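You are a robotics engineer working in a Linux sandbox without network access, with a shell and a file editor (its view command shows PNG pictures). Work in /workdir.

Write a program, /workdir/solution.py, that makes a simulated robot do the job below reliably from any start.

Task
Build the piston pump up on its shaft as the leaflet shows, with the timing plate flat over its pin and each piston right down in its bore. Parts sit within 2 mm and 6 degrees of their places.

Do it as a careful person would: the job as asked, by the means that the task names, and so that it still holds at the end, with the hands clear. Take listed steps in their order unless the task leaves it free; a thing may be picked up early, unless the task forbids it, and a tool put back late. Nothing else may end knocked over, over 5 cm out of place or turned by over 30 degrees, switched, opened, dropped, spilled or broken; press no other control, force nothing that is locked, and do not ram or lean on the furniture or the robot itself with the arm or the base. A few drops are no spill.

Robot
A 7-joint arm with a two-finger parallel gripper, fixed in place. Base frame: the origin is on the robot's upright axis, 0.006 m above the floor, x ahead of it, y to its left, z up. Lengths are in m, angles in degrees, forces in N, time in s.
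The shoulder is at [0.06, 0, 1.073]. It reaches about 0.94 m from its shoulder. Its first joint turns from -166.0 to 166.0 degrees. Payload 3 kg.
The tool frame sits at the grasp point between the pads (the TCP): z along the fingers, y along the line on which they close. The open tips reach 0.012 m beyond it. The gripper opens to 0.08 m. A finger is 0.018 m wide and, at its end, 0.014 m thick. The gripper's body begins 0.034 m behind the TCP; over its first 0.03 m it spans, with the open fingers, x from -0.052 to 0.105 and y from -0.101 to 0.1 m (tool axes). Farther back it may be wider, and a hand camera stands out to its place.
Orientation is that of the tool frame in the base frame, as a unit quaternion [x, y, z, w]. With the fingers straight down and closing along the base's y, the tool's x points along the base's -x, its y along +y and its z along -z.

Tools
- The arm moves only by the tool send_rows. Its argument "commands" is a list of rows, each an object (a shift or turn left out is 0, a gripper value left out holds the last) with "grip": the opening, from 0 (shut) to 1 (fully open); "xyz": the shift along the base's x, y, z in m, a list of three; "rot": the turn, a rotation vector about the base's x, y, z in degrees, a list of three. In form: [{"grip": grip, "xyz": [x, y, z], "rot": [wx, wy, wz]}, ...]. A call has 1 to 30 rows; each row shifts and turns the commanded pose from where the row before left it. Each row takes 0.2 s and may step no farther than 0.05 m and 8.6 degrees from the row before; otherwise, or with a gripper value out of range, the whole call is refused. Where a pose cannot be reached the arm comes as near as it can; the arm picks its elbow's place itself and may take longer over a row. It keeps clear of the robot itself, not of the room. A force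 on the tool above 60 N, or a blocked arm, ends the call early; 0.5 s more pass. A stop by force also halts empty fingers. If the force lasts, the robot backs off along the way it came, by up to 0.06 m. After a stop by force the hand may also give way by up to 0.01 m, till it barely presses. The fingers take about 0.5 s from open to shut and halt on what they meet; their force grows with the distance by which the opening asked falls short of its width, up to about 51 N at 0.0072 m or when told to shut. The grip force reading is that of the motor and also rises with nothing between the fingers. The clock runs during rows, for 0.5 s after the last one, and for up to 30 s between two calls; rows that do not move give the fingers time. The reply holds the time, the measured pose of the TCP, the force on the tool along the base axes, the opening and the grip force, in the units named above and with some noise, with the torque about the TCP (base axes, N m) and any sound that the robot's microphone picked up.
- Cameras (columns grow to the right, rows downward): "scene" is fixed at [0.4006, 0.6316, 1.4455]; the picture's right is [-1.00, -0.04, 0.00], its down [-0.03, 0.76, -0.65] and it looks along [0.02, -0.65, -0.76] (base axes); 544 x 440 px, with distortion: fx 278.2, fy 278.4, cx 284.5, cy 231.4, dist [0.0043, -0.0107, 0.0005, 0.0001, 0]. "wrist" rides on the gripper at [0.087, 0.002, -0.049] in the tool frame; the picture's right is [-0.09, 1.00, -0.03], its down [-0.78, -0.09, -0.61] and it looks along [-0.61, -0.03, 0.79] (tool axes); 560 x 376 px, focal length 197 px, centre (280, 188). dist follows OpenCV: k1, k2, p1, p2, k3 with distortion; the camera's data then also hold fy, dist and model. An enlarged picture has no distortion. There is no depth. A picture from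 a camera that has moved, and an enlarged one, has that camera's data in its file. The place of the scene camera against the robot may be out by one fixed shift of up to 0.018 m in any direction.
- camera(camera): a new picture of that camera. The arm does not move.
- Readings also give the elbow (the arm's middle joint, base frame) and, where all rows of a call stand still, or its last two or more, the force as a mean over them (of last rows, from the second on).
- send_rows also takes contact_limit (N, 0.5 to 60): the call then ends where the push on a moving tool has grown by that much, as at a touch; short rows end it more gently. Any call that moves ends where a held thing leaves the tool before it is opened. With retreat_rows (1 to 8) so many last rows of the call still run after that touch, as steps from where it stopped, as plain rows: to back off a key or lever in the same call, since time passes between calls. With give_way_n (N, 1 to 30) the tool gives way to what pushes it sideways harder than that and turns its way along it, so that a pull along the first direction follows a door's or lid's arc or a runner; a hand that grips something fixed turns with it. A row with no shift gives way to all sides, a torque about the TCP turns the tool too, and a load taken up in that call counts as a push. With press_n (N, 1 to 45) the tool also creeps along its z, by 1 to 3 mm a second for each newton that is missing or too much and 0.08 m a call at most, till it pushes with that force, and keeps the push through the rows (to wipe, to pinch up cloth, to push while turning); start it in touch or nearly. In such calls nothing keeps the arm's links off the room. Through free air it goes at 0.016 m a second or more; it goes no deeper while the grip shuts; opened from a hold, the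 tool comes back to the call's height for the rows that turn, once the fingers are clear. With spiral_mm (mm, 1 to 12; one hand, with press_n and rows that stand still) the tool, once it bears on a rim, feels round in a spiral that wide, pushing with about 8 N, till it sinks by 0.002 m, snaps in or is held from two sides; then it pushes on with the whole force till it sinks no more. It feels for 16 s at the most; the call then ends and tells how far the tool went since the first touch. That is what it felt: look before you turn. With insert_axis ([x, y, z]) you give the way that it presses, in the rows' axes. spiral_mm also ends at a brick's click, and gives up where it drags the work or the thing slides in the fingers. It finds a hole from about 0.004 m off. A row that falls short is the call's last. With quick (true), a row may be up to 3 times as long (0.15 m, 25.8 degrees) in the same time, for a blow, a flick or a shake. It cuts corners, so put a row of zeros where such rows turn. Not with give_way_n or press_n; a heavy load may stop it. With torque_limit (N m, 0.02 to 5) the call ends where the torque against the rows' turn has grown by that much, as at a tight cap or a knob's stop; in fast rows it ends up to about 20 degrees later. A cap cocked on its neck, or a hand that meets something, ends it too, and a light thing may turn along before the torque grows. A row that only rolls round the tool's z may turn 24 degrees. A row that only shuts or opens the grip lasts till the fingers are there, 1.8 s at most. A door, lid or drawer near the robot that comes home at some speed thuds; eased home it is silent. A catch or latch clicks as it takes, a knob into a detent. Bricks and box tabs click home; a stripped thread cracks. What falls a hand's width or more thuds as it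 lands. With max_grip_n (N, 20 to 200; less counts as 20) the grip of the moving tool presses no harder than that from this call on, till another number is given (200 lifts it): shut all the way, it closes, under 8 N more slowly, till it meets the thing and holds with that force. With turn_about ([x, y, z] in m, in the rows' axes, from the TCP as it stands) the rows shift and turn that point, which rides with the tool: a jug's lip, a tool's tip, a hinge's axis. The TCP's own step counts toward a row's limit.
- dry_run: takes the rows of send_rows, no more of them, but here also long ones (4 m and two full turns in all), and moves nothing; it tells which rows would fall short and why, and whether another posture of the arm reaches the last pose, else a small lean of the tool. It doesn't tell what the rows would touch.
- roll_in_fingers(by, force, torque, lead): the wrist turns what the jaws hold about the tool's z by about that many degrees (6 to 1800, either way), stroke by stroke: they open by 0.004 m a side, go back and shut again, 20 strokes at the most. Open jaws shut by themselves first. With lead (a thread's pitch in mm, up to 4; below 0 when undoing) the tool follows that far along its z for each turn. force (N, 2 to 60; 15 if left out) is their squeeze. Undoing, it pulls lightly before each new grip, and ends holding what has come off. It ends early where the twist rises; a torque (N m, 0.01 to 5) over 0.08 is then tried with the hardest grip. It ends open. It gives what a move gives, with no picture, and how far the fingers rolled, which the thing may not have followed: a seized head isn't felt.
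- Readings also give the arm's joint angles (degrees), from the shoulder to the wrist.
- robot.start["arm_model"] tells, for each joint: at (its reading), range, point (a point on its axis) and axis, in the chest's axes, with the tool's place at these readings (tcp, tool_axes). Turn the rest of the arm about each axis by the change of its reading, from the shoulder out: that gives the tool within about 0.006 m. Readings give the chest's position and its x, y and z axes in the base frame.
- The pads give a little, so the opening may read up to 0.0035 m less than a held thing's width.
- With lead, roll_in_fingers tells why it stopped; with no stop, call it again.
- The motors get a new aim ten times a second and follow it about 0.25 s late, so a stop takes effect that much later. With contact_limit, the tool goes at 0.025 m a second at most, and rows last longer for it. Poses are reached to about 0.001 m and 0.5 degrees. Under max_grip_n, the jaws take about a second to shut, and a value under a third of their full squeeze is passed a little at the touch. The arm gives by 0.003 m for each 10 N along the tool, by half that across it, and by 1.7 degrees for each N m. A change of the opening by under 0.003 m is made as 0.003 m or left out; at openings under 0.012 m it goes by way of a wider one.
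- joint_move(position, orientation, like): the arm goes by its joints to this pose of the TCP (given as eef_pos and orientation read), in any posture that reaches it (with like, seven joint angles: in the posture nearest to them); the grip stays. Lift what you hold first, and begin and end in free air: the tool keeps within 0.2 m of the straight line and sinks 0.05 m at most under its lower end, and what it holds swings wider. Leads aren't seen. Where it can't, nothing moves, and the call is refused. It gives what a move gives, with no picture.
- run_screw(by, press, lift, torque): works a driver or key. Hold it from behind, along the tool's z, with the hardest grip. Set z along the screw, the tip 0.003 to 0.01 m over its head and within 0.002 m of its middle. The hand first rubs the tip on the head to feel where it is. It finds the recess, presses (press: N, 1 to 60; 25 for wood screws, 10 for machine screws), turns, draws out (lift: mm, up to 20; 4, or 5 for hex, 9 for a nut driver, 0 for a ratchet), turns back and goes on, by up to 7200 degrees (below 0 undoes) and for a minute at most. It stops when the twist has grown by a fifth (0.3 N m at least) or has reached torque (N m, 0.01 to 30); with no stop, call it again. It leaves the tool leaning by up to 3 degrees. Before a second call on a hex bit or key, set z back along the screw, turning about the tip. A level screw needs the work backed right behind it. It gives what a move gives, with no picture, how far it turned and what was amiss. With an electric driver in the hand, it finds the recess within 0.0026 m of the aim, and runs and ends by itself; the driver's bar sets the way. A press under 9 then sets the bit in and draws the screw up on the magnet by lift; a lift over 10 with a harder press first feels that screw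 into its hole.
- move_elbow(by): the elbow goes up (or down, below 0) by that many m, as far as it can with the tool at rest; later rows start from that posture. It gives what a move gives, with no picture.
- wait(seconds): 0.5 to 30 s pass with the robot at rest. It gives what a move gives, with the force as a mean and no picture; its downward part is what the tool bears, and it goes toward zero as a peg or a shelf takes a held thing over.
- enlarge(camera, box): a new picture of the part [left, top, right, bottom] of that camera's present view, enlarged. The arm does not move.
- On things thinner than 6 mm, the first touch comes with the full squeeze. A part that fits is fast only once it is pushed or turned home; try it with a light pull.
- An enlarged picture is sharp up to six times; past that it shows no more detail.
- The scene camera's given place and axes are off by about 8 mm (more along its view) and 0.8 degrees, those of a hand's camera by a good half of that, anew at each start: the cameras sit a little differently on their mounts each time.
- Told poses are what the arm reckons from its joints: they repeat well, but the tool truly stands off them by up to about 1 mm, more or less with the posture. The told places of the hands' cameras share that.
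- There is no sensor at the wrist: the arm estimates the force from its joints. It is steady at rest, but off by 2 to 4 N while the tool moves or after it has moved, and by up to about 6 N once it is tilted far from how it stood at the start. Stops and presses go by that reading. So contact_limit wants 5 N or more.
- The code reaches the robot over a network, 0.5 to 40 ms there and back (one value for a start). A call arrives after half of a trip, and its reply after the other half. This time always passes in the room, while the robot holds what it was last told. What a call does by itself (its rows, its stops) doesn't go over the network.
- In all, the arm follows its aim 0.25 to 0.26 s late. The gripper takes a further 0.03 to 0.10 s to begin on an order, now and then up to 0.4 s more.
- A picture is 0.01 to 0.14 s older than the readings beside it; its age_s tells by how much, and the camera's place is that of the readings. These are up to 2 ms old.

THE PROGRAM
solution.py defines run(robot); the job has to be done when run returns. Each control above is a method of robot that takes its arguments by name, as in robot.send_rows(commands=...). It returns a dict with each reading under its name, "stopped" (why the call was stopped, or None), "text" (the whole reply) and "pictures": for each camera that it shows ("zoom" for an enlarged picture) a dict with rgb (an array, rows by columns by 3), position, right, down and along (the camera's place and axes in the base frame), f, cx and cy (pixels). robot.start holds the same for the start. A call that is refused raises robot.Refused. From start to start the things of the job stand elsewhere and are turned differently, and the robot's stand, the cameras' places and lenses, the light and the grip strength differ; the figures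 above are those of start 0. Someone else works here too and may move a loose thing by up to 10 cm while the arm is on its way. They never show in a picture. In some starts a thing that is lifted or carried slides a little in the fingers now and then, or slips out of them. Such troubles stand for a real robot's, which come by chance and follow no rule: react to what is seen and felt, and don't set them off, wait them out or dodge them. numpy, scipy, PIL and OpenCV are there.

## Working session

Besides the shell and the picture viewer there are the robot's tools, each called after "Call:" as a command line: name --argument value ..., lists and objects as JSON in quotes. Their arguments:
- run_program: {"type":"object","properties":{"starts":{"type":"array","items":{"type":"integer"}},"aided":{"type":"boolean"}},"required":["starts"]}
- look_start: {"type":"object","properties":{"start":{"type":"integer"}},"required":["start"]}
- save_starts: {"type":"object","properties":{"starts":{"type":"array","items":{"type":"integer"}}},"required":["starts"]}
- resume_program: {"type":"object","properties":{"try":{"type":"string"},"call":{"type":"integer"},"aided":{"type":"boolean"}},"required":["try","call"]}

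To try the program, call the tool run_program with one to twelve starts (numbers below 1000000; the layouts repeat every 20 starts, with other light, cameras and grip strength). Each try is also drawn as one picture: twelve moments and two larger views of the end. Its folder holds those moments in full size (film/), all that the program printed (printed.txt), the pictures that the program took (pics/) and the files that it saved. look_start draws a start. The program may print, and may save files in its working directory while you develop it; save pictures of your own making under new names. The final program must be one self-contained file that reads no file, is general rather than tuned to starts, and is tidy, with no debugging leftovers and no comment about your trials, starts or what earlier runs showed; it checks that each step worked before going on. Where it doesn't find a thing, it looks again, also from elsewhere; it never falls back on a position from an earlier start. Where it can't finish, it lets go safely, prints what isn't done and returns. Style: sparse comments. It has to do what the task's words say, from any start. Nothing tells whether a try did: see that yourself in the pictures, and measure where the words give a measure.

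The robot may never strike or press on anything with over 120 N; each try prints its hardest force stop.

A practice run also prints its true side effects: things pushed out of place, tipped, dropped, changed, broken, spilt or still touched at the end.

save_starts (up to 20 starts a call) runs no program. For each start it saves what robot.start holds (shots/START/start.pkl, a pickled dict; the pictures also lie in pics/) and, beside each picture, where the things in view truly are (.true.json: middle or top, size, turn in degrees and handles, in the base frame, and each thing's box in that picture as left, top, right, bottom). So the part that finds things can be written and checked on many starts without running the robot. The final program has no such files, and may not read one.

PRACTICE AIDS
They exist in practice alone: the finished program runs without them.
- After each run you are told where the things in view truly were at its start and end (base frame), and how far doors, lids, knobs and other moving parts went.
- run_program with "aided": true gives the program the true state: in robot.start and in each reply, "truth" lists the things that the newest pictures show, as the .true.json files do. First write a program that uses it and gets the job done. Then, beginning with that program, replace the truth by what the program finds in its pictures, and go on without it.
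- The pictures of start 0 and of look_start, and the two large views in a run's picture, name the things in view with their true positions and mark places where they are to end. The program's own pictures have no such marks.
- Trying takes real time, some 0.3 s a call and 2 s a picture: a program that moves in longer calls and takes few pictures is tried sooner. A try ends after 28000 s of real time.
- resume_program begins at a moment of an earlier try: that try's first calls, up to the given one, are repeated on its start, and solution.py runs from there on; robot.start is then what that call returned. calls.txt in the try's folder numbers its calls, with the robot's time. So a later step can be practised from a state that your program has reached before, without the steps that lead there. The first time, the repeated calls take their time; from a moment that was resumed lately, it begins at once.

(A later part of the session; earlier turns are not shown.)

View /workdir/runs/002_start1/pics/000_scene.png

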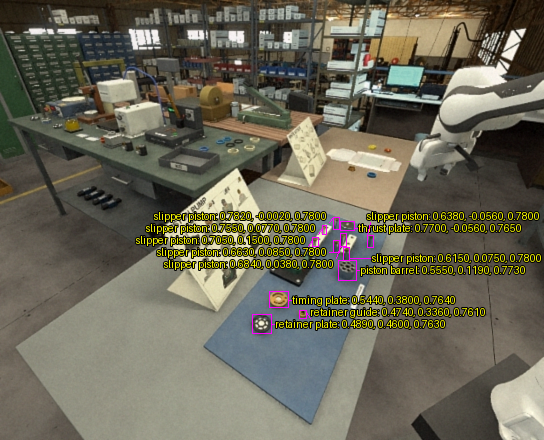

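```bash
cd /workdir && mkdir -p dev && python3 -c "
import pickle, numpy as np, cv2, json
for cam in ['scene','wrist']:
  ims=[]
  for s in range(20):
    d=pickle.load(open(f'shots/{s}/start.pkl','rb'))
    p=d['pictures'][cam]
    im=p['rgb'][:,:,::-1].copy()
    if cam=='scene': print(s,d['eef_pos'],d['orientation'],p['position'],p['along'],p['f'],im.shape, d['pictures']['wrist']['f'],d['pictures']['wrist']['rgb'].shape, d['chest position'])
    im=cv2.resize(im,(544,440) if cam=='scene' else (560,376))
    cv2.putText(im,str(s),(5,25),0,0.9,(0,255,255),2)
    ims.append(im)
  for k in range(2):
    sub=ims[k*10:k*10+10]+[np.zeros_like(ims[0])]*2
    cv2.imwrite(f'dev/{cam}_{k}.png',np.vstack([np.hstack(sub[i*3:i*3+3]) for i in range(4)]))
for s in range(20):
    t=json.load(open(f'shots/{s}/pics/000_scene.true.json'))['things']
    print(s)
    for x in t: print('   ',x['name'],x['centre'],x['size'],x['yaw'],x['tilt'],x['foot_top_z'])
"; python3 -c "import cv2,scipy,numpy;print(cv2.__version__,scipy.__version__,numpy.__version__)"; python3 -c "import matplotlib" ; python3 -c "import torch"; python3 -c "import mujoco"; which gcc
```

```text
0 [0.4317, -0.0422, 1.0981] [0.001, 1.0, 0.001, -0.001] [0.4006 0.6316 1.4455] [ 0.0235 -0.6459 -0.763 ] 278.2 (440, 544, 3) 197.0 (376, 560, 3) [0.0001, -0.0001, 1.0728]
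1 [0.54, -0.1172, 1.0988] [0.0, 1.0, 0.0, 0.0] [0.0721 0.641  1.4637] [ 0.7776 -0.3165 -0.5433] 265.5 (440, 544, 3) 185.9 (376, 560, 3) [0.0002, 0.0001, 1.073]
2 [0.4106, -0.0052, 1.0698] [0.0, 1.0, 0.0, -0.001] [0.0695 0.4927 1.2857] [ 0.6849 -0.257  -0.6818] 258.9 (440, 544, 3) 191.3 (376, 560, 3) [-0.0001, 0.0, 1.073]
3 [0.5329, -0.071, 1.1222] [-0.001, 1.0, 0.0, 0.0] [0.0729 0.638  1.304 ] [ 0.8025 -0.4208 -0.4229] 220.0 (440, 544, 3) 165.2 (376, 560, 3) [-0.0, 0.0, 1.0729]
4 [0.3985, 0.2771, 1.0785] [0.002, 1.0, 0.001, 0.001] [ 0.0676 -0.4804  1.47  ] [ 0.6182  0.6893 -0.3777] 270.0 (440, 544, 3) 170.1 (376, 560, 3) [0.0001, 0.0001, 1.0729]
5 [0.3736, 0.2986, 1.1553] [0.0, 1.0, -0.001, 0.0] [0.2388 0.6343 1.2935] [ 0.662  -0.5537 -0.5051] 290.2 (440, 544, 3) 171.0 (376, 560, 3) [-0.0001, -0.0001, 1.0731]
6 [0.4137, 0.3374, 1.055] [-0.001, 1.0, 0.0, 0.0] [ 0.223  -0.4725  1.3043] [ 0.1044  0.9658 -0.2375] 256.8 (440, 544, 3) 197.4 (376, 560, 3) [-0.0001, -0.0, 1.0729]
7 [0.5499, -0.0465, 1.106] [0.0, 1.0, 0.0, 0.0] [0.2369 0.4879 1.2893] [ 0.5922 -0.4227 -0.686 ] 217.2 (440, 544, 3) 190.3 (376, 560, 3) [0.0001, 0.0001, 1.073]
8 [0.38, 0.2546, 1.1216] [0.0, 1.0, 0.0, 0.0] [ 0.232  -0.4759  1.4605] [ 0.4218  0.8468 -0.324 ] 288.6 (440, 544, 3) 196.9 (376, 560, 3) [-0.0, -0.0001, 1.0731]
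9 [0.4709, -0.137, 1.129] [0.0, 1.0, 0.0, 0.0] [0.069  0.4897 1.4508] [ 0.6694 -0.3614 -0.6491] 216.6 (440, 544, 3) 177.2 (376, 560, 3) [-0.0001, 0.0, 1.0729]
10 [0.4205, 0.2422, 1.0655] [0.0, 1.0, 0.0, 0.0] [ 0.2328 -0.4854  1.4426] [ 0.4496  0.5107 -0.7328] 246.8 (440, 544, 3) 173.7 (376, 560, 3) [-0.0001, -0.0001, 1.0732]
11 [0.3591, 0.1991, 1.1228] [-0.001, 1.0, 0.0, 0.0] [0.3965 0.4883 1.4477] [-0.1253 -0.4119 -0.9026] 259.6 (440, 544, 3) 207.5 (376, 560, 3) [-0.0001, 0.0001, 1.0729]
12 [0.1564, 0.4361, 1.0602] [0.0, 1.0, 0.0, 0.0] [ 0.4075 -0.6316  1.4565] [ 0.2646  0.6456 -0.7164] 225.6 (440, 544, 3) 208.4 (376, 560, 3) [-0.0, -0.0, 1.0731]
13 [0.3872, 0.2922, 1.118] [0.0, 1.0, 0.0, 0.0] [0.063  0.631  1.3009] [ 0.4569 -0.667  -0.5886] 281.7 (440, 544, 3) 204.4 (376, 560, 3) [0.0, -0.0003, 1.073]
14 [0.4511, -0.1425, 1.0715] [0.0, 1.0, 0.0, 0.0] [ 0.0544 -0.6283  1.2888] [ 0.1527  0.7593 -0.6325] 241.9 (440, 544, 3) 200.4 (376, 560, 3) [-0.0003, -0.0001, 1.073]
15 [0.4469, -0.0698, 1.0765] [-0.001, 1.0, 0.001, 0.0] [ 0.4111 -0.636   1.4444] [ 0.3902  0.4918 -0.7784] 279.9 (440, 544, 3) 206.1 (376, 560, 3) [-0.0001, 0.0001, 1.0733]
16 [0.5163, -0.1007, 1.1541] [0.0, 1.0, 0.0, 0.0] [0.0607 0.6272 1.3008] [ 0.3745 -0.8003 -0.4682] 242.7 (440, 544, 3) 182.3 (376, 560, 3) [-0.0, 0.0001, 1.0731]
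17 [0.4073, 0.2637, 1.0426] [0.0, 1.0, 0.0, 0.0] [ 0.4058 -0.6235  1.4575] [ 0.2013  0.933  -0.2984] 245.6 (440, 544, 3) 207.7 (376, 560, 3) [0.0, 0.0001, 1.073]
18 [0.1538, 0.3843, 1.1073] [0.001, 1.0, 0.0, 0.0] [ 0.405  -0.4755  1.3023] [ 0.1755  0.8599 -0.4794] 298.4 (440, 544, 3) 175.8 (376, 560, 3) [-0.0003, 0.0001, 1.0731]
19 [0.1725, 0.3959, 1.1478] [0.001, 1.0, 0.0, 0.0] [ 0.4014 -0.6254  1.4636] [ 0.0477  0.8654 -0.4989] 295.7 (440, 544, 3) 169.3 (376, 560, 3) [0.0001, 0.0001, 1.073]
0
    timing plate [0.578, 0.42, 0.753] [0.055, 0.055, 0.006] -11.0 0 [0.75, 0.755]
    piston barrel [0.396, 0.44, 0.761] [0.054, 0.054, 0.039] -86.0 0 [0.742, 0.781]
    retainer guide [0.352, 0.391, 0.749] [0.021, 0.021, 0.014] 32.0 0 [0.742, 0.755]
    retainer plate [0.516, 0.495, 0.752] [0.055, 0.055, 0.004] -40.0 0 [0.75, 0.753]
    thrust plate [0.843, 0.007, 0.753] [0.055, 0.055, 0.008] -51.0 0 [0.75, 0.757]
    slipper piston [0.717, 0.171, 0.768] [0.015, 0.015, 0.053] -141.0 0 [0.742, 0.795]
    slipper piston [0.788, 0.172, 0.768] [0.015, 0.015, 0.053] -51.0 0 [0.742, 0.795]
    slipper piston [0.792, 0.136, 0.768] [0.015, 0.015, 0.053] -75.0 0 [0.742, 0.795]
    slipper piston [0.837, 0.07, 0.768] [0.015, 0.015, 0.053] 5.0 0 [0.742, 0.795]
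    slipper piston [0.682, 0.123, 0.768] [0.015, 0.015, 0.053] -31.0 0 [0.742, 0.795]
    slipper piston [0.73, 0.076, 0.768] [0.015, 0.015, 0.053] -59.0 0 [0.742, 0.795]
    slipper piston [0.787, 0.055, 0.768] [0.015, 0.015, 0.053] -122.0 0 [0.742, 0.795]
1
    timing plate [0.544, 0.38, 0.764] [0.055, 0.055, 0.006] -16.0 0 [0.762, 0.767]
    piston barrel [0.555, 0.119, 0.773] [0.054, 0.054, 0.039] -39.0 0 [0.754, 0.793]
    retainer guide [0.474, 0.336, 0.761] [0.021, 0.021, 0.014] -55.0 0 [0.754, 0.767]
    retainer plate [0.489, 0.46, 0.763] [0.055, 0.055, 0.004] -45.0 0 [0.762, 0.765]
    thrust plate [0.77, -0.056, 0.765] [0.055, 0.055, 0.008] -56.0 0 [0.762, 0.769]
    slipper piston [0.705, 0.15, 0.78] [0.015, 0.015, 0.053] -56.0 0 [0.754, 0.807]
    slipper piston [0.663, 0.085, 0.78] [0.015, 0.015, 0.053] -31.0 0 [0.754, 0.807]
    slipper piston [0.755, 0.077, 0.78] [0.015, 0.015, 0.053] -56.0 0 [0.754, 0.807]
    slipper piston [0.782, -0.002, 0.78] [0.015, 0.015, 0.053] 35.0 0 [0.754, 0.807]
    slipper piston [0.615, 0.075, 0.78] [0.015, 0.015, 0.053] 56.0 0 [0.754, 0.807]
    slipper piston [0.684, 0.038, 0.78] [0.015, 0.015, 0.053] 81.0 0 [0.754, 0.807]
    slipper piston [0.638, -0.056, 0.78] [0.015, 0.015, 0.053] -158.0 0 [0.754, 0.807]
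2
    timing plate [0.377, 0.541, 0.75] [0.057, 0.057, 0.006] 1.0 0 [0.747, 0.753]
    piston barrel [0.443, 0.388, 0.759] [0.056, 0.056, 0.04] -25.0 0 [0.739, 0.779]
    retainer guide [0.275, 0.436, 0.746] [0.022, 0.022, 0.014] -79.0 0 [0.739, 0.753]
    retainer plate [0.299, 0.603, 0.749] [0.057, 0.057, 0.004] -28.0 0 [0.747, 0.751]
    thrust plate [0.734, 0.194, 0.751] [0.057, 0.057, 0.008] -10.0 0 [0.747, 0.755]
    slipper piston [0.606, 0.364, 0.766] [0.015, 0.015, 0.054] -39.0 0 [0.739, 0.794]
    slipper piston [0.641, 0.335, 0.766] [0.015, 0.015, 0.054] -39.0 0 [0.739, 0.794]
    slipper piston [0.714, 0.343, 0.766] [0.015, 0.015, 0.054] -159.0 0 [0.739, 0.794]
    slipper piston [0.666, 0.245, 0.766] [0.015, 0.015, 0.054] -44.0 0 [0.739, 0.794]
    slipper piston [0.567, 0.255, 0.766] [0.015, 0.015, 0.054] 169.0 0 [0.739, 0.794]
    slipper piston [0.582, 0.209, 0.766] [0.015, 0.015, 0.054] 178.0 0 [0.739, 0.794]
    slipper piston [0.636, 0.17, 0.766] [0.015, 0.015, 0.054] 85.0 0 [0.739, 0.794]
3
    timing plate [0.432, 0.375, 0.761] [0.057, 0.057, 0.006] 3.0 0 [0.758, 0.764]
    piston barrel [0.487, 0.169, 0.77] [0.056, 0.056, 0.04] 29.0 0 [0.75, 0.79]
    retainer guide [0.422, 0.122, 0.757] [0.022, 0.022, 0.014] 65.0 0 [0.75, 0.764]
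    retainer plate [0.353, 0.435, 0.76] [0.057, 0.057, 0.004] -26.0 0 [0.758, 0.762]
    thrust plate [0.795, 0.034, 0.762] [0.057, 0.057, 0.008] -2.0 0 [0.758, 0.766]
    slipper piston [0.665, 0.204, 0.777] [0.015, 0.015, 0.054] -37.0 0 [0.75, 0.804]
    slipper piston [0.701, 0.176, 0.777] [0.015, 0.015, 0.054] -37.0 0 [0.75, 0.804]
    slipper piston [0.737, 0.149, 0.777] [0.015, 0.015, 0.054] -37.0 0 [0.75, 0.804]
    slipper piston [0.696, 0.096, 0.777] [0.015, 0.015, 0.054] 53.0 0 [0.75, 0.804]
    slipper piston [0.629, 0.094, 0.777] [0.015, 0.015, 0.054] -93.0 0 [0.75, 0.804]
    slipper piston [0.657, 0.039, 0.777] [0.015, 0.015, 0.054] 108.0 0 [0.75, 0.804]
    slipper piston [0.689, 0.006, 0.777] [0.015, 0.015, 0.054] 144.0 0 [0.75, 0.804]
4
    timing plate [0.365, 0.57, 0.766] [0.055, 0.055, 0.006] 5.0 0 [0.763, 0.769]
    piston barrel [0.308, 0.385, 0.775] [0.054, 0.054, 0.038] 62.0 0 [0.756, 0.794]
    retainer guide [0.241, 0.595, 0.762] [0.021, 0.021, 0.013] 56.0 0 [0.756, 0.769]
    retainer plate [0.286, 0.625, 0.765] [0.055, 0.055, 0.004] -24.0 0 [0.763, 0.767]
    thrust plate [0.742, 0.249, 0.767] [0.055, 0.055, 0.008] -86.0 0 [0.763, 0.771]
    slipper piston [0.597, 0.415, 0.782] [0.015, 0.015, 0.052] -35.0 0 [0.756, 0.808]
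    slipper piston [0.633, 0.389, 0.782] [0.015, 0.015, 0.052] -35.0 0 [0.756, 0.808]
    slipper piston [0.669, 0.364, 0.782] [0.015, 0.015, 0.052] -35.0 0 [0.756, 0.808]
    slipper piston [0.737, 0.35, 0.782] [0.015, 0.015, 0.052] 42.0 0 [0.756, 0.808]
    slipper piston [0.52, 0.265, 0.782] [0.015, 0.015, 0.052] 1.0 0 [0.756, 0.808]
    slipper piston [0.593, 0.263, 0.782] [0.015, 0.015, 0.052] -152.0 0 [0.756, 0.808]
    slipper piston [0.648, 0.198, 0.782] [0.015, 0.015, 0.052] 71.0 0 [0.756, 0.808]
    piston pump board [0.458, 0.435, 0.761] [0.768, 0.307, 0.027] -35.0 0 [0.748, 0.775]
    port block [0.506, 0.505, 0.815] [0.144, 0.115, 0.118] -35.0 0 [0.756, 0.874]
5
    timing plate [0.595, 0.342, 0.759] [0.054, 0.054, 0.006] -19.0 0 [0.756, 0.762]
    piston barrel [0.456, 0.287, 0.768] [0.053, 0.053, 0.038] -95.0 0 [0.749, 0.787]
    retainer guide [0.58, 0.254, 0.755] [0.021, 0.021, 0.013] 57.0 0 [0.749, 0.762]
    retainer plate [0.547, 0.424, 0.758] [0.054, 0.054, 0.004] -48.0 0 [0.756, 0.76]
    thrust plate [0.79, -0.1, 0.76] [0.054, 0.054, 0.008] -59.0 0 [0.756, 0.764]
    slipper piston [0.691, 0.106, 0.775] [0.015, 0.015, 0.052] 15.0 0 [0.749, 0.8]
    slipper piston [0.762, 0.069, 0.775] [0.015, 0.015, 0.052] -59.0 0 [0.749, 0.8]
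    slipper piston [0.784, 0.031, 0.775] [0.015, 0.015, 0.052] -59.0 0 [0.749, 0.8]
    slipper piston [0.863, -0.035, 0.775] [0.015, 0.015, 0.052] 4.0 0 [0.749, 0.8]
    slipper piston [0.657, -0.006, 0.775] [0.015, 0.015, 0.052] -57.0 0 [0.749, 0.8]
    slipper piston [0.679, -0.042, 0.775] [0.015, 0.015, 0.052] -128.0 0 [0.749, 0.8]
    slipper piston [0.712, -0.053, 0.775] [0.015, 0.015, 0.052] -52.0 0 [0.749, 0.8]
6
    timing plate [0.473, 0.322, 0.756] [0.055, 0.055, 0.006] -4.0 0 [0.753, 0.759]
    piston barrel [0.414, 0.154, 0.765] [0.054, 0.054, 0.039] 91.0 0 [0.746, 0.784]
    retainer guide [0.457, 0.109, 0.752] [0.021, 0.021, 0.014] 138.0 0 [0.746, 0.759]
    retainer plate [0.403, 0.39, 0.755] [0.055, 0.055, 0.004] -33.0 0 [0.753, 0.757]
    thrust plate [0.785, -0.06, 0.757] [0.055, 0.055, 0.008] -44.0 0 [0.753, 0.761]
    slipper piston [0.679, 0.13, 0.772] [0.015, 0.015, 0.053] -44.0 0 [0.746, 0.799]
    slipper piston [0.711, 0.099, 0.772] [0.015, 0.015, 0.053] -44.0 0 [0.746, 0.799]
    slipper piston [0.744, 0.068, 0.772] [0.015, 0.015, 0.053] -44.0 0 [0.746, 0.799]
    slipper piston [0.783, 0.061, 0.772] [0.015, 0.015, 0.053] 101.0 0 [0.746, 0.799]
    slipper piston [0.621, -0.012, 0.772] [0.015, 0.015, 0.053] 78.0 0 [0.746, 0.799]
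    slipper piston [0.661, -0.033, 0.772] [0.015, 0.015, 0.053] -128.0 0 [0.746, 0.799]
    slipper piston [0.696, -0.035, 0.772] [0.015, 0.015, 0.053] -20.0 0 [0.746, 0.799]
    port block [0.603, 0.234, 0.805] [0.146, 0.117, 0.119] -44.0 0 [0.746, 0.865]
    piston pump board [0.544, 0.173, 0.751] [0.777, 0.311, 0.027] -44.0 0 [0.738, 0.765]
    leaflet [0.79, 0.369, 0.87] [0.42, 0.193, 0.265] -51.0 0 [0.738, 1.003]
7
    timing plate [0.581, 0.405, 0.76] [0.053, 0.053, 0.006] -19.0 0 [0.758, 0.763]
    piston barrel [0.391, 0.333, 0.769] [0.052, 0.052, 0.037] -82.0 0 [0.75, 0.787]
    retainer guide [0.384, 0.492, 0.757] [0.02, 0.02, 0.013] 6.0 0 [0.75, 0.763]
    retainer plate [0.533, 0.484, 0.759] [0.053, 0.053, 0.004] -48.0 0 [0.758, 0.761]
    thrust plate [0.777, -0.024, 0.761] [0.053, 0.053, 0.007] -59.0 0 [0.758, 0.765]
    slipper piston [0.725, 0.177, 0.776] [0.014, 0.014, 0.051] -59.0 0 [0.75, 0.801]
    slipper piston [0.748, 0.141, 0.776] [0.014, 0.014, 0.051] -59.0 0 [0.75, 0.801]
    slipper piston [0.77, 0.104, 0.776] [0.014, 0.014, 0.051] -59.0 0 [0.75, 0.801]
    slipper piston [0.791, 0.031, 0.776] [0.014, 0.014, 0.051] 134.0 0 [0.75, 0.801]
    slipper piston [0.657, 0.094, 0.776] [0.014, 0.014, 0.051] -50.0 0 [0.75, 0.801]
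    slipper piston [0.652, -0.01, 0.776] [0.014, 0.014, 0.051] -177.0 0 [0.75, 0.801]
    slipper piston [0.688, -0.019, 0.776] [0.014, 0.014, 0.051] 145.0 0 [0.75, 0.801]
8
    timing plate [0.502, 0.464, 0.755] [0.056, 0.056, 0.006] 2.0 0 [0.752, 0.758]
    piston barrel [0.333, 0.376, 0.764] [0.055, 0.055, 0.039] 98.0 0 [0.744, 0.783]
    retainer guide [0.329, 0.511, 0.751] [0.021, 0.021, 0.014] 175.0 0 [0.744, 0.758]
    retainer plate [0.425, 0.524, 0.754] [0.056, 0.056, 0.004] -27.0 0 [0.752, 0.756]
    thrust plate [0.854, 0.114, 0.756] [0.056, 0.056, 0.008] -38.0 0 [0.752, 0.76]
    slipper piston [0.728, 0.293, 0.771] [0.015, 0.015, 0.053] -38.0 0 [0.744, 0.797]
    slipper piston [0.764, 0.265, 0.771] [0.015, 0.015, 0.053] -38.0 0 [0.744, 0.797]
    slipper piston [0.799, 0.238, 0.771] [0.015, 0.015, 0.053] -38.0 0 [0.744, 0.797]
    slipper piston [0.85, 0.236, 0.771] [0.015, 0.015, 0.053] 21.0 0 [0.744, 0.797]
    slipper piston [0.673, 0.204, 0.771] [0.015, 0.015, 0.053] 98.0 0 [0.744, 0.797]
    slipper piston [0.727, 0.158, 0.771] [0.015, 0.015, 0.053] 90.0 0 [0.744, 0.797]
    slipper piston [0.8, 0.135, 0.771] [0.015, 0.015, 0.053] 166.0 0 [0.744, 0.797]
    piston pump board [0.589, 0.321, 0.75] [0.78, 0.312, 0.027] -38.0 0 [0.736, 0.764]
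9
    timing plate [0.607, 0.429, 0.754] [0.057, 0.057, 0.006] -9.0 0 [0.751, 0.757]
    piston barrel [0.433, 0.476, 0.763] [0.056, 0.056, 0.04] -33.0 0 [0.743, 0.783]
    retainer guide [0.622, 0.242, 0.75] [0.022, 0.022, 0.014] -115.0 0 [0.743, 0.757]
    retainer plate [0.542, 0.505, 0.753] [0.057, 0.057, 0.004] -38.0 0 [0.751, 0.755]
    thrust plate [0.886, -0.001, 0.755] [0.057, 0.057, 0.008] -54.0 0 [0.751, 0.759]
    slipper piston [0.799, 0.212, 0.77] [0.015, 0.015, 0.054] -49.0 0 [0.743, 0.798]
    slipper piston [0.829, 0.178, 0.77] [0.015, 0.015, 0.054] -49.0 0 [0.743, 0.798]
    slipper piston [0.859, 0.143, 0.77] [0.015, 0.015, 0.054] -49.0 0 [0.743, 0.798]
    slipper piston [0.889, 0.064, 0.77] [0.015, 0.015, 0.054] -146.0 0 [0.743, 0.798]
    slipper piston [0.741, 0.112, 0.77] [0.015, 0.015, 0.054] -146.0 0 [0.743, 0.798]
    slipper piston [0.771, 0.077, 0.77] [0.015, 0.015, 0.054] -12.0 0 [0.743, 0.798]
    slipper piston [0.812, 0.007, 0.77] [0.015, 0.015, 0.054] -154.0 0 [0.743, 0.798]
10
    timing plate [0.641, 0.372, 0.755] [0.054, 0.054, 0.006] -17.0 0 [0.752, 0.758]
    piston barrel [0.598, 0.195, 0.763] [0.053, 0.053, 0.038] -113.0 0 [0.744, 0.782]
    retainer guide [0.431, 0.451, 0.751] [0.021, 0.021, 0.013] 52.0 0 [0.744, 0.758]
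    retainer plate [0.59, 0.452, 0.754] [0.054, 0.054, 0.004] -46.0 0 [0.752, 0.756]
    thrust plate [0.852, -0.062, 0.756] [0.054, 0.054, 0.008] -57.0 0 [0.752, 0.759]
    slipper piston [0.794, 0.142, 0.77] [0.015, 0.015, 0.052] -57.0 0 [0.744, 0.796]
    slipper piston [0.818, 0.106, 0.77] [0.015, 0.015, 0.052] -57.0 0 [0.744, 0.796]
    slipper piston [0.842, 0.069, 0.77] [0.015, 0.015, 0.052] -57.0 0 [0.744, 0.796]
    slipper piston [0.899, 0.013, 0.77] [0.015, 0.015, 0.052] -132.0 0 [0.744, 0.796]
    slipper piston [0.675, 0.051, 0.77] [0.015, 0.015, 0.052] -48.0 0 [0.744, 0.796]
    slipper piston [0.75, 0.019, 0.77] [0.015, 0.015, 0.052] -63.0 0 [0.744, 0.796]
    slipper piston [0.807, -0.003, 0.77] [0.015, 0.015, 0.052] -176.0 0 [0.744, 0.796]
    piston pump board [0.675, 0.213, 0.75] [0.759, 0.304, 0.027] -57.0 0 [0.737, 0.763]
    port block [0.746, 0.259, 0.803] [0.142, 0.114, 0.117] -57.0 0 [0.744, 0.861]
11
    timing plate [0.487, 0.412, 0.759] [0.055, 0.055, 0.006] -15.0 0 [0.756, 0.762]
    piston barrel [0.443, 0.145, 0.767] [0.054, 0.054, 0.039] 43.0 0 [0.748, 0.787]
    retainer guide [0.399, 0.306, 0.755] [0.021, 0.021, 0.014] 169.0 0 [0.748, 0.762]
    retainer plate [0.431, 0.491, 0.758] [0.055, 0.055, 0.004] -44.0 0 [0.756, 0.76]
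    thrust plate [0.713, -0.034, 0.76] [0.055, 0.055, 0.008] -66.0 0 [0.756, 0.764]
    slipper piston [0.653, 0.182, 0.775] [0.015, 0.015, 0.053] -55.0 0 [0.748, 0.801]
    slipper piston [0.638, 0.112, 0.775] [0.015, 0.015, 0.053] -60.0 0 [0.748, 0.801]
    slipper piston [0.704, 0.109, 0.775] [0.015, 0.015, 0.053] -55.0 0 [0.748, 0.801]
    slipper piston [0.759, 0.06, 0.775] [0.015, 0.015, 0.053] -171.0 0 [0.748, 0.801]
    slipper piston [0.578, 0.114, 0.775] [0.015, 0.015, 0.053] -147.0 0 [0.748, 0.801]
    slipper piston [0.612, 0.054, 0.775] [0.015, 0.015, 0.053] -99.0 0 [0.748, 0.801]
    slipper piston [0.619, -0.008, 0.775] [0.015, 0.015, 0.053] 123.0 0 [0.748, 0.801]
    piston pump board [0.528, 0.251, 0.754] [0.778, 0.311, 0.027] -55.0 0 [0.74, 0.767]
    port block [0.599, 0.3, 0.808] [0.146, 0.117, 0.12] -55.0 0 [0.748, 0.868]
12
    timing plate [0.403, 0.488, 0.762] [0.056, 0.056, 0.006] -2.0 0 [0.759, 0.765]
    piston barrel [0.55, 0.126, 0.771] [0.055, 0.055, 0.039] 94.0 0 [0.751, 0.791]
    retainer guide [0.391, 0.272, 0.758] [0.022, 0.022, 0.014] 93.0 0 [0.751, 0.765]
    retainer plate [0.33, 0.553, 0.761] [0.056, 0.056, 0.004] -31.0 0 [0.759, 0.763]
    thrust plate [0.733, 0.114, 0.763] [0.056, 0.056, 0.008] -42.0 0 [0.759, 0.767]
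    slipper piston [0.619, 0.301, 0.778] [0.015, 0.015, 0.053] -42.0 0 [0.751, 0.805]
    slipper piston [0.652, 0.271, 0.778] [0.015, 0.015, 0.053] -42.0 0 [0.751, 0.805]
    slipper piston [0.738, 0.246, 0.778] [0.015, 0.015, 0.053] -80.0 0 [0.751, 0.805]
    slipper piston [0.754, 0.185, 0.778] [0.015, 0.015, 0.053] 80.0 0 [0.751, 0.805]
    slipper piston [0.575, 0.196, 0.778] [0.015, 0.015, 0.053] -29.0 0 [0.751, 0.805]
    slipper piston [0.608, 0.166, 0.778] [0.015, 0.015, 0.053] 131.0 0 [0.751, 0.805]
    slipper piston [0.654, 0.087, 0.778] [0.015, 0.015, 0.053] -124.0 0 [0.751, 0.805]
13
    timing plate [0.543, 0.442, 0.763] [0.055, 0.055, 0.006] -13.0 0 [0.76, 0.766]
    piston barrel [0.41, 0.351, 0.772] [0.054, 0.054, 0.039] 139.0 0 [0.752, 0.791]
    retainer guide [0.551, 0.239, 0.759] [0.021, 0.021, 0.014] -90.0 0 [0.752, 0.766]
    retainer plate [0.485, 0.52, 0.762] [0.055, 0.055, 0.004] -42.0 0 [0.76, 0.764]
    thrust plate [0.791, 0.015, 0.764] [0.055, 0.055, 0.008] -53.0 0 [0.76, 0.768]
    slipper piston [0.717, 0.219, 0.779] [0.015, 0.015, 0.053] -53.0 0 [0.752, 0.805]
    slipper piston [0.743, 0.183, 0.779] [0.015, 0.015, 0.053] -53.0 0 [0.752, 0.805]
    slipper piston [0.739, 0.137, 0.779] [0.015, 0.015, 0.053] 44.0 0 [0.752, 0.805]
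    slipper piston [0.746, 0.106, 0.779] [0.015, 0.015, 0.053] 112.0 0 [0.752, 0.805]
    slipper piston [0.581, 0.102, 0.779] [0.015, 0.015, 0.053] 151.0 0 [0.752, 0.805]
    slipper piston [0.648, 0.086, 0.779] [0.015, 0.015, 0.053] 55.0 0 [0.752, 0.805]
    slipper piston [0.7, -0.024, 0.779] [0.015, 0.015, 0.053] -15.0 0 [0.752, 0.805]
    piston pump board [0.59, 0.283, 0.758] [0.777, 0.311, 0.027] -53.0 0 [0.744, 0.772]
    port block [0.658, 0.334, 0.812] [0.146, 0.117, 0.119] -53.0 0 [0.752, 0.872]
14
    timing plate [0.515, 0.369, 0.758] [0.053, 0.053, 0.006] -15.0 0 [0.756, 0.761]
    piston barrel [0.345, 0.444, 0.767] [0.052, 0.052, 0.037] 13.0 0 [0.748, 0.785]
    retainer guide [0.473, 0.212, 0.755] [0.021, 0.021, 0.013] 47.0 0 [0.748, 0.761]
    retainer plate [0.461, 0.446, 0.757] [0.053, 0.053, 0.004] -44.0 0 [0.756, 0.759]
    thrust plate [0.734, -0.06, 0.759] [0.053, 0.053, 0.007] 31.0 0 [0.756, 0.763]
    slipper piston [0.674, 0.15, 0.774] [0.014, 0.014, 0.051] -55.0 0 [0.748, 0.799]
    slipper piston [0.699, 0.114, 0.774] [0.014, 0.014, 0.051] -55.0 0 [0.748, 0.799]
    slipper piston [0.723, 0.079, 0.774] [0.014, 0.014, 0.051] -55.0 0 [0.748, 0.799]
    slipper piston [0.772, 0.02, 0.774] [0.014, 0.014, 0.051] -60.0 0 [0.748, 0.799]
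    slipper piston [0.583, 0.036, 0.774] [0.014, 0.014, 0.051] -171.0 0 [0.748, 0.799]
    slipper piston [0.635, 0.027, 0.774] [0.014, 0.014, 0.051] 113.0 0 [0.748, 0.799]
    slipper piston [0.66, -0.009, 0.774] [0.014, 0.014, 0.051] 128.0 0 [0.748, 0.799]
15
    timing plate [0.404, 0.407, 0.752] [0.056, 0.056, 0.006] 3.0 0 [0.749, 0.755]
    piston barrel [0.372, 0.287, 0.761] [0.055, 0.055, 0.04] 37.0 0 [0.741, 0.78]
    retainer guide [0.382, 0.191, 0.748] [0.022, 0.022, 0.014] 144.0 0 [0.741, 0.755]
    retainer plate [0.325, 0.466, 0.751] [0.056, 0.056, 0.004] -26.0 0 [0.749, 0.753]
    thrust plate [0.755, 0.054, 0.753] [0.056, 0.056, 0.008] 159.0 0 [0.749, 0.757]
    slipper piston [0.637, 0.238, 0.768] [0.015, 0.015, 0.054] -37.0 0 [0.741, 0.795]
    slipper piston [0.674, 0.21, 0.768] [0.015, 0.015, 0.054] -37.0 0 [0.741, 0.795]
    slipper piston [0.64, 0.162, 0.768] [0.015, 0.015, 0.054] -110.0 0 [0.741, 0.795]
    slipper piston [0.777, 0.122, 0.768] [0.015, 0.015, 0.054] 179.0 0 [0.741, 0.795]
    slipper piston [0.602, 0.128, 0.768] [0.015, 0.015, 0.054] 176.0 0 [0.741, 0.795]
    slipper piston [0.632, 0.079, 0.768] [0.015, 0.015, 0.054] -77.0 0 [0.741, 0.795]
    slipper piston [0.679, 0.127, 0.768] [0.015, 0.015, 0.054] 52.0 0 [0.741, 0.795]
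16
    timing plate [0.589, 0.392, 0.759] [0.055, 0.055, 0.006] -9.0 0 [0.757, 0.762]
    piston barrel [0.506, 0.206, 0.768] [0.054, 0.054, 0.038] 111.0 0 [0.749, 0.787]
    retainer guide [0.433, 0.367, 0.756] [0.021, 0.021, 0.013] 175.0 0 [0.749, 0.762]
    retainer plate [0.527, 0.464, 0.759] [0.055, 0.055, 0.004] -38.0 0 [0.757, 0.76]
    thrust plate [0.863, -0.011, 0.76] [0.055, 0.055, 0.008] -49.0 0 [0.757, 0.764]
    slipper piston [0.776, 0.184, 0.775] [0.015, 0.015, 0.052] -49.0 0 [0.749, 0.801]
    slipper piston [0.805, 0.151, 0.775] [0.015, 0.015, 0.052] -49.0 0 [0.749, 0.801]
    slipper piston [0.834, 0.118, 0.775] [0.015, 0.015, 0.052] -49.0 0 [0.749, 0.801]
    slipper piston [0.844, 0.063, 0.775] [0.015, 0.015, 0.052] -55.0 0 [0.749, 0.801]
    slipper piston [0.684, 0.044, 0.775] [0.015, 0.015, 0.052] -154.0 0 [0.749, 0.801]
    slipper piston [0.708, 0.058, 0.775] [0.015, 0.015, 0.052] 13.0 0 [0.749, 0.801]
    slipper piston [0.761, -0.057, 0.775] [0.015, 0.015, 0.052] 60.0 0 [0.749, 0.801]
17
    timing plate [0.403, 0.486, 0.751] [0.055, 0.055, 0.006] 9.0 0 [0.748, 0.754]
    piston barrel [0.166, 0.395, 0.76] [0.054, 0.054, 0.039] -172.0 0 [0.741, 0.779]
    retainer guide [0.514, 0.281, 0.747] [0.021, 0.021, 0.014] -45.0 0 [0.741, 0.754]
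    retainer plate [0.321, 0.536, 0.75] [0.055, 0.055, 0.004] -20.0 0 [0.748, 0.752]
    thrust plate [0.789, 0.184, 0.752] [0.055, 0.055, 0.008] -31.0 0 [0.748, 0.756]
    slipper piston [0.645, 0.345, 0.767] [0.015, 0.015, 0.053] -31.0 0 [0.741, 0.793]
    slipper piston [0.649, 0.29, 0.767] [0.015, 0.015, 0.053] -114.0 0 [0.741, 0.793]
    slipper piston [0.762, 0.318, 0.767] [0.015, 0.015, 0.053] -67.0 0 [0.741, 0.793]
    slipper piston [0.721, 0.26, 0.767] [0.015, 0.015, 0.053] -82.0 0 [0.741, 0.793]
    slipper piston [0.594, 0.241, 0.767] [0.015, 0.015, 0.053] -128.0 0 [0.741, 0.793]
    slipper piston [0.64, 0.196, 0.767] [0.015, 0.015, 0.053] 172.0 0 [0.741, 0.793]
    slipper piston [0.697, 0.118, 0.767] [0.015, 0.015, 0.053] -108.0 0 [0.741, 0.793]
    piston pump board [0.505, 0.357, 0.746] [0.771, 0.309, 0.027] -31.0 0 [0.733, 0.76]
    port block [0.549, 0.429, 0.8] [0.145, 0.116, 0.119] -31.0 0 [0.741, 0.859]
18
    timing plate [0.489, 0.386, 0.761] [0.055, 0.055, 0.006] -9.0 0 [0.759, 0.764]
    piston barrel [0.301, 0.458, 0.77] [0.054, 0.054, 0.038] 164.0 0 [0.751, 0.789]
    retainer guide [0.328, 0.287, 0.758] [0.021, 0.021, 0.013] -42.0 0 [0.751, 0.764]
    retainer plate [0.426, 0.458, 0.76] [0.055, 0.055, 0.004] -38.0 0 [0.759, 0.762]
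    thrust plate [0.769, -0.004, 0.762] [0.055, 0.055, 0.008] -25.0 0 [0.758, 0.766]
    slipper piston [0.676, 0.179, 0.777] [0.015, 0.015, 0.052] -49.0 0 [0.751, 0.803]
    slipper piston [0.705, 0.146, 0.777] [0.015, 0.015, 0.052] -49.0 0 [0.751, 0.803]
    slipper piston [0.734, 0.113, 0.777] [0.015, 0.015, 0.052] -49.0 0 [0.751, 0.803]
    slipper piston [0.77, 0.105, 0.777] [0.015, 0.015, 0.052] -63.0 0 [0.751, 0.803]
    slipper piston [0.598, 0.074, 0.777] [0.015, 0.015, 0.052] 10.0 0 [0.751, 0.803]
    slipper piston [0.633, 0.034, 0.777] [0.015, 0.015, 0.052] 79.0 0 [0.751, 0.803]
    slipper piston [0.653, -0.04, 0.777] [0.015, 0.015, 0.052] -34.0 0 [0.751, 0.803]
19
    timing plate [0.398, 0.512, 0.763] [0.056, 0.056, 0.006] -3.0 0 [0.76, 0.766]
    piston barrel [0.304, 0.454, 0.772] [0.055, 0.055, 0.039] 92.0 0 [0.752, 0.791]
    retainer guide [0.32, 0.321, 0.759] [0.022, 0.022, 0.014] 160.0 0 [0.752, 0.766]
    retainer plate [0.326, 0.579, 0.762] [0.056, 0.056, 0.004] -32.0 0 [0.76, 0.764]
    thrust plate [0.723, 0.129, 0.764] [0.056, 0.056, 0.008] -43.0 0 [0.76, 0.768]
    slipper piston [0.612, 0.32, 0.779] [0.015, 0.015, 0.054] -43.0 0 [0.752, 0.806]
    slipper piston [0.645, 0.289, 0.779] [0.015, 0.015, 0.054] -43.0 0 [0.752, 0.806]
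    slipper piston [0.678, 0.258, 0.779] [0.015, 0.015, 0.054] -43.0 0 [0.752, 0.806]
    slipper piston [0.669, 0.226, 0.779] [0.015, 0.015, 0.054] 165.0 0 [0.752, 0.806]
    slipper piston [0.565, 0.215, 0.779] [0.015, 0.015, 0.054] 90.0 0 [0.752, 0.806]
    slipper piston [0.599, 0.184, 0.779] [0.015, 0.015, 0.054] 20.0 0 [0.752, 0.806]
    slipper piston [0.642, 0.076, 0.779] [0.015, 0.015, 0.054] 156.0 0 [0.752, 0.806]
4.12.0 1.16.1 2.3.5Traceback (most recent call last):
  File "<string>", line 1, in <module>
    import matplotlib
ModuleNotFoundError: No module named 'matplotlib'
Traceback (most recent call last):
  File "<string>", line 1, in <module>
    import torch
ModuleNotFoundError: No module named 'torch'
which: no gcc in (/usr/local/sbin:/usr/local/bin:/usr/sbin:/usr/bin:/sbin:/bin)
```

View /workdir/dev/scene_0.png

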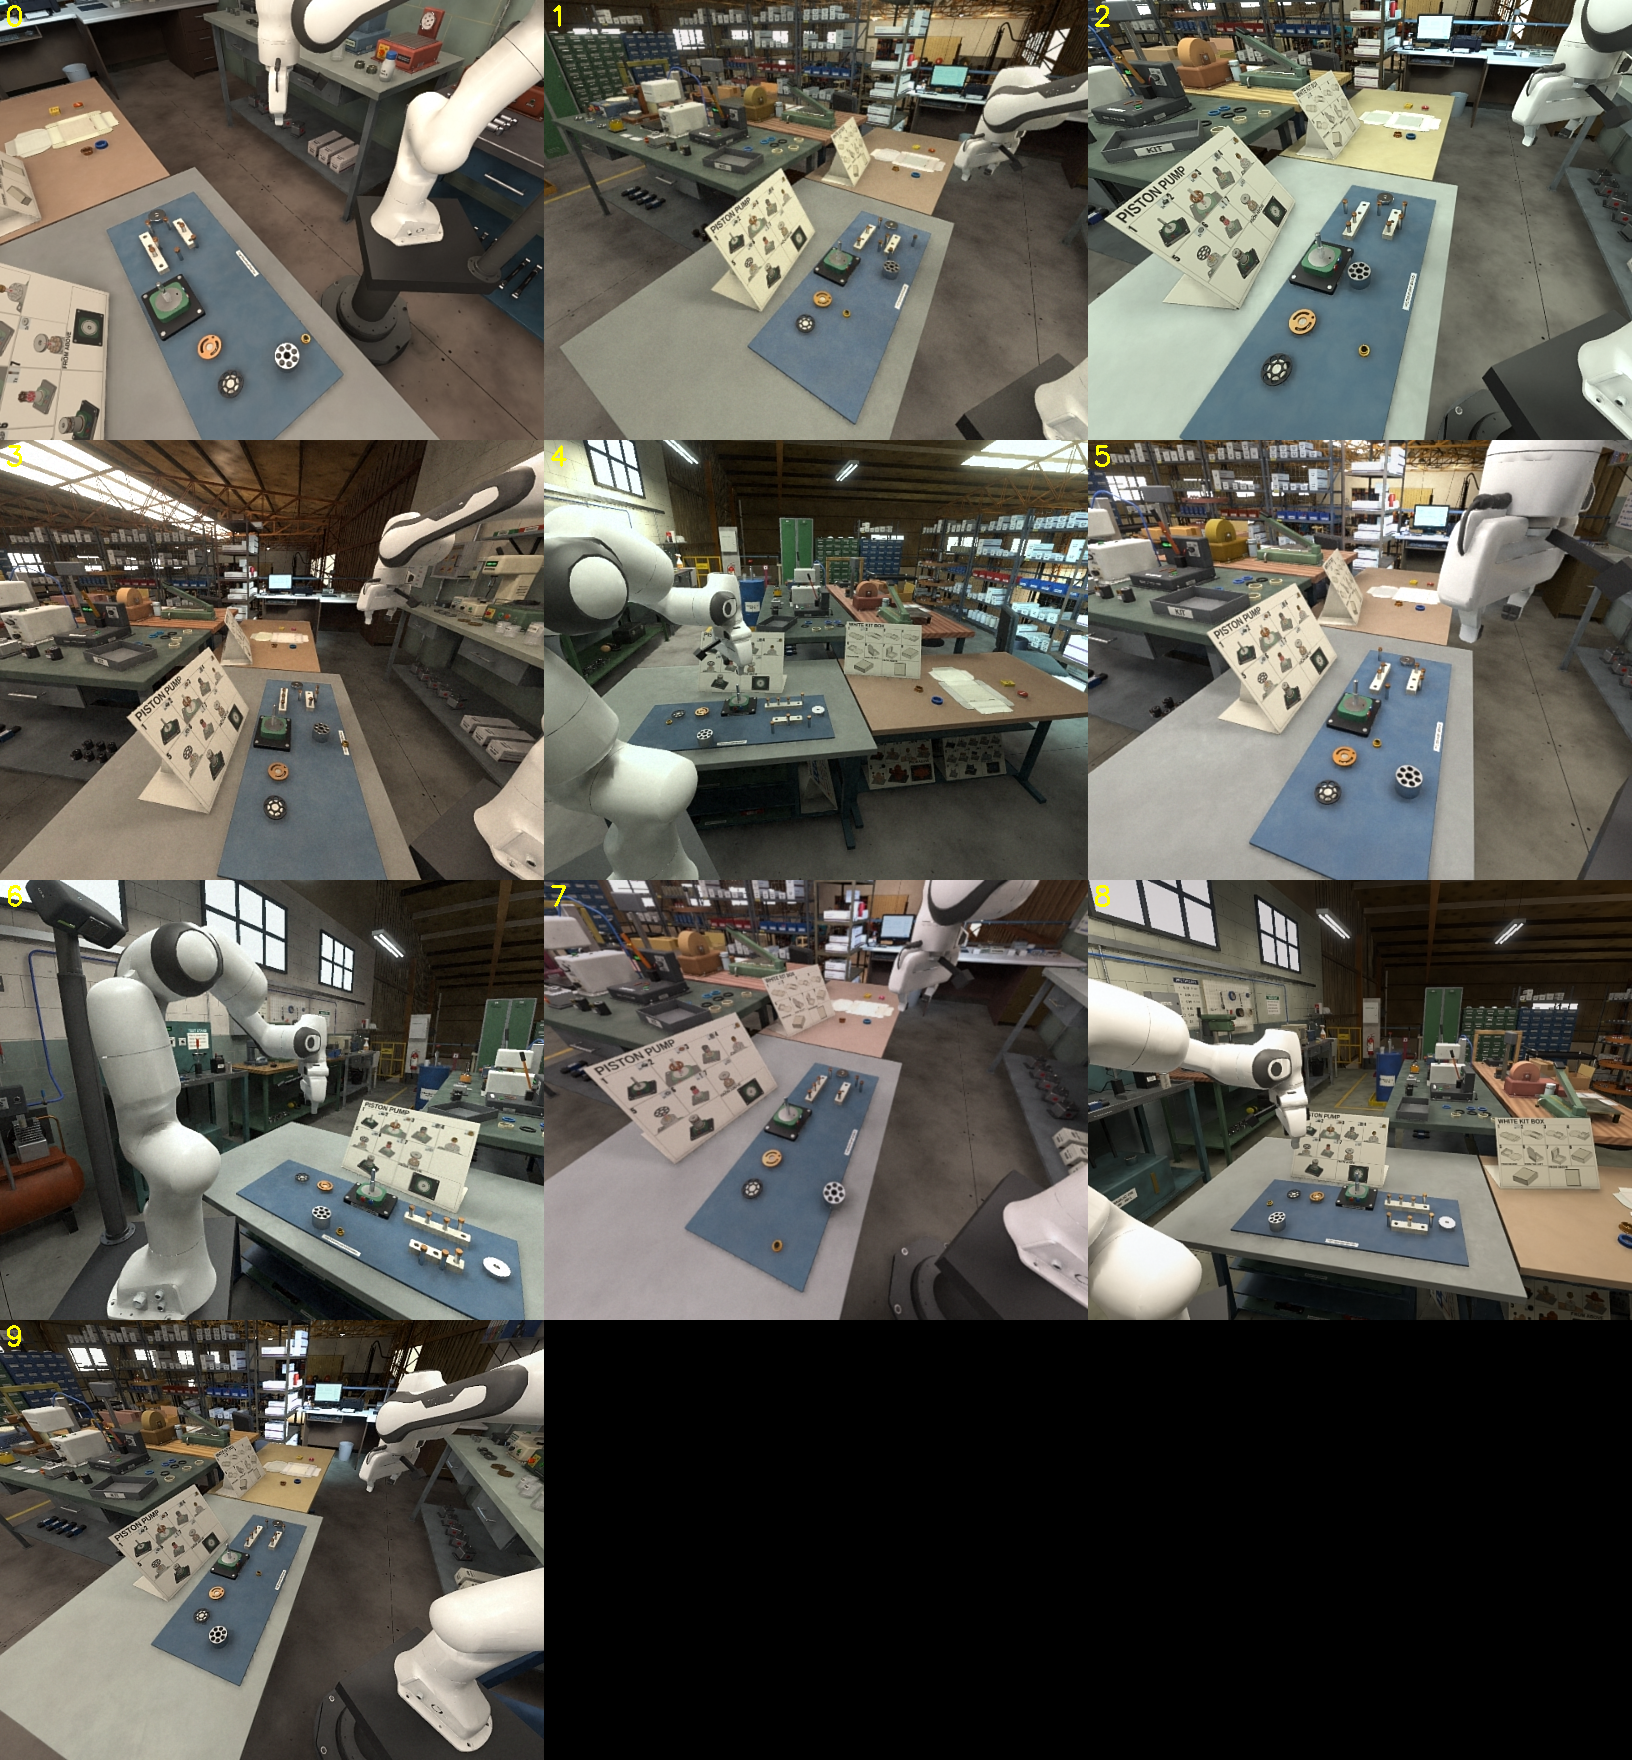

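```bash
cd /workdir && cat > dev/base.py <<'EOF'
import numpy as np, cv2, pickle, json
from scipy.spatial.transform import Rotation as Rot

def down(yaw, pitch=0.0):
    # camera looks toward azimuth yaw; pitch>0 tips the camera's view downward
    return (Rot.from_euler('z', yaw, degrees=True) * Rot.from_euler('y', 180 + pitch, degrees=True))

class Arm:
    def __init__(s, robot):
        s.r = robot; s.last = robot.start
        s.p = np.array(s.last['eef_pos']); s.R = Rot.from_quat(s.last['orientation'])
        s.n = 0
    def sync(s):
        s.p = np.array(s.last['eef_pos']); s.R = Rot.from_quat(s.last['orientation'])
    def move(s, p=None, R=None, grip=None, step=0.04, rstep=8.0, hold=0, **kw):
        p = s.p if p is None else np.array(p, float); R = s.R if R is None else R
        d = p - s.p; w = (R * s.R.inv()).as_rotvec(degrees=True)
        n = int(max(1, np.ceil(np.linalg.norm(d) / step), np.ceil(np.linalg.norm(w) / rstep)))
        rows = [dict(xyz=list(map(float, d / n)), rot=list(map(float, w / n))) for _ in range(n)] + [dict(xyz=[0,0,0]) for _ in range(hold)]
        if grip is not None:
            for r in rows: r['grip'] = grip
        for i in range(0, len(rows), 30):
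            s.last = s.r.send_rows(commands=rows[i:i + 30], **kw)
            if s.last['stopped']:
                print('stopped', s.last['stopped']); s.sync(); return s.last
        s.p, s.R = p, R
        return s.last
    def save(s, rep, name):
        pickle.dump(rep, open(name + '.pkl', 'wb'))
EOF
cat > dev/e1.py <<'EOF'
def run(robot):
    a = Arm(robot)
    print(robot.start.get('truth'))
    az = 39.0
    u = np.array([np.cos(np.radians(az)), np.sin(np.radians(az)), 0])
    B = np.array([0.69, 0.315, 0.0])
    r = a.move(B - 0.05*u + [0,0,1.1], down(az, -20))
    print(r['text']); print(r.keys(), r['pictures'].keys()); print(r.get('truth'))
    r = robot.camera(camera='wrist'); print(r['text']); print(r.keys(), r['pictures'].keys()); print(r.get('truth'))
    r = robot.enlarge(camera='wrist', box=[140, 94, 420, 282]); print(r['text']); print(r.keys(), {k:{a:(b if a!='rgb' else b.shape) for a,b in p.items()} for k,p in r['pictures'].items()})
    r = robot.enlarge(camera='wrist', box=[140, 94, 280, 188]); print({k:{a:(b if a!='rgb' else b.shape) for a,b in p.items()} for k,p in r['pictures'].items()})
    r = robot.enlarge(camera='wrist', box=[280, 94, 420, 188])
    r = robot.enlarge(camera='wrist', box=[140, 188, 280, 282])
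    r = robot.enlarge(camera='wrist', box=[280, 188, 420, 282])
    r = a.move(B - 0.03*u + [0,0,0.93], down(az, 0))
    print(r['text'])
    r = robot.enlarge(camera='wrist', box=[200, 100, 360, 260]); print({k:{a:(b if a!='rgb' else b.shape) for a,b in p.items()} for k,p in r['pictures'].items()})
    r = robot.enlarge(camera='wrist', box=[0, 0, 560, 376]); print({k:{a:(b if a!='rgb' else b.shape) for a,b in p.items()} for k,p in r['pictures'].items()})
    print(r['text'])
EOF
cat dev/base.py dev/e1.py > solution.py
```

```text
(no output)
```

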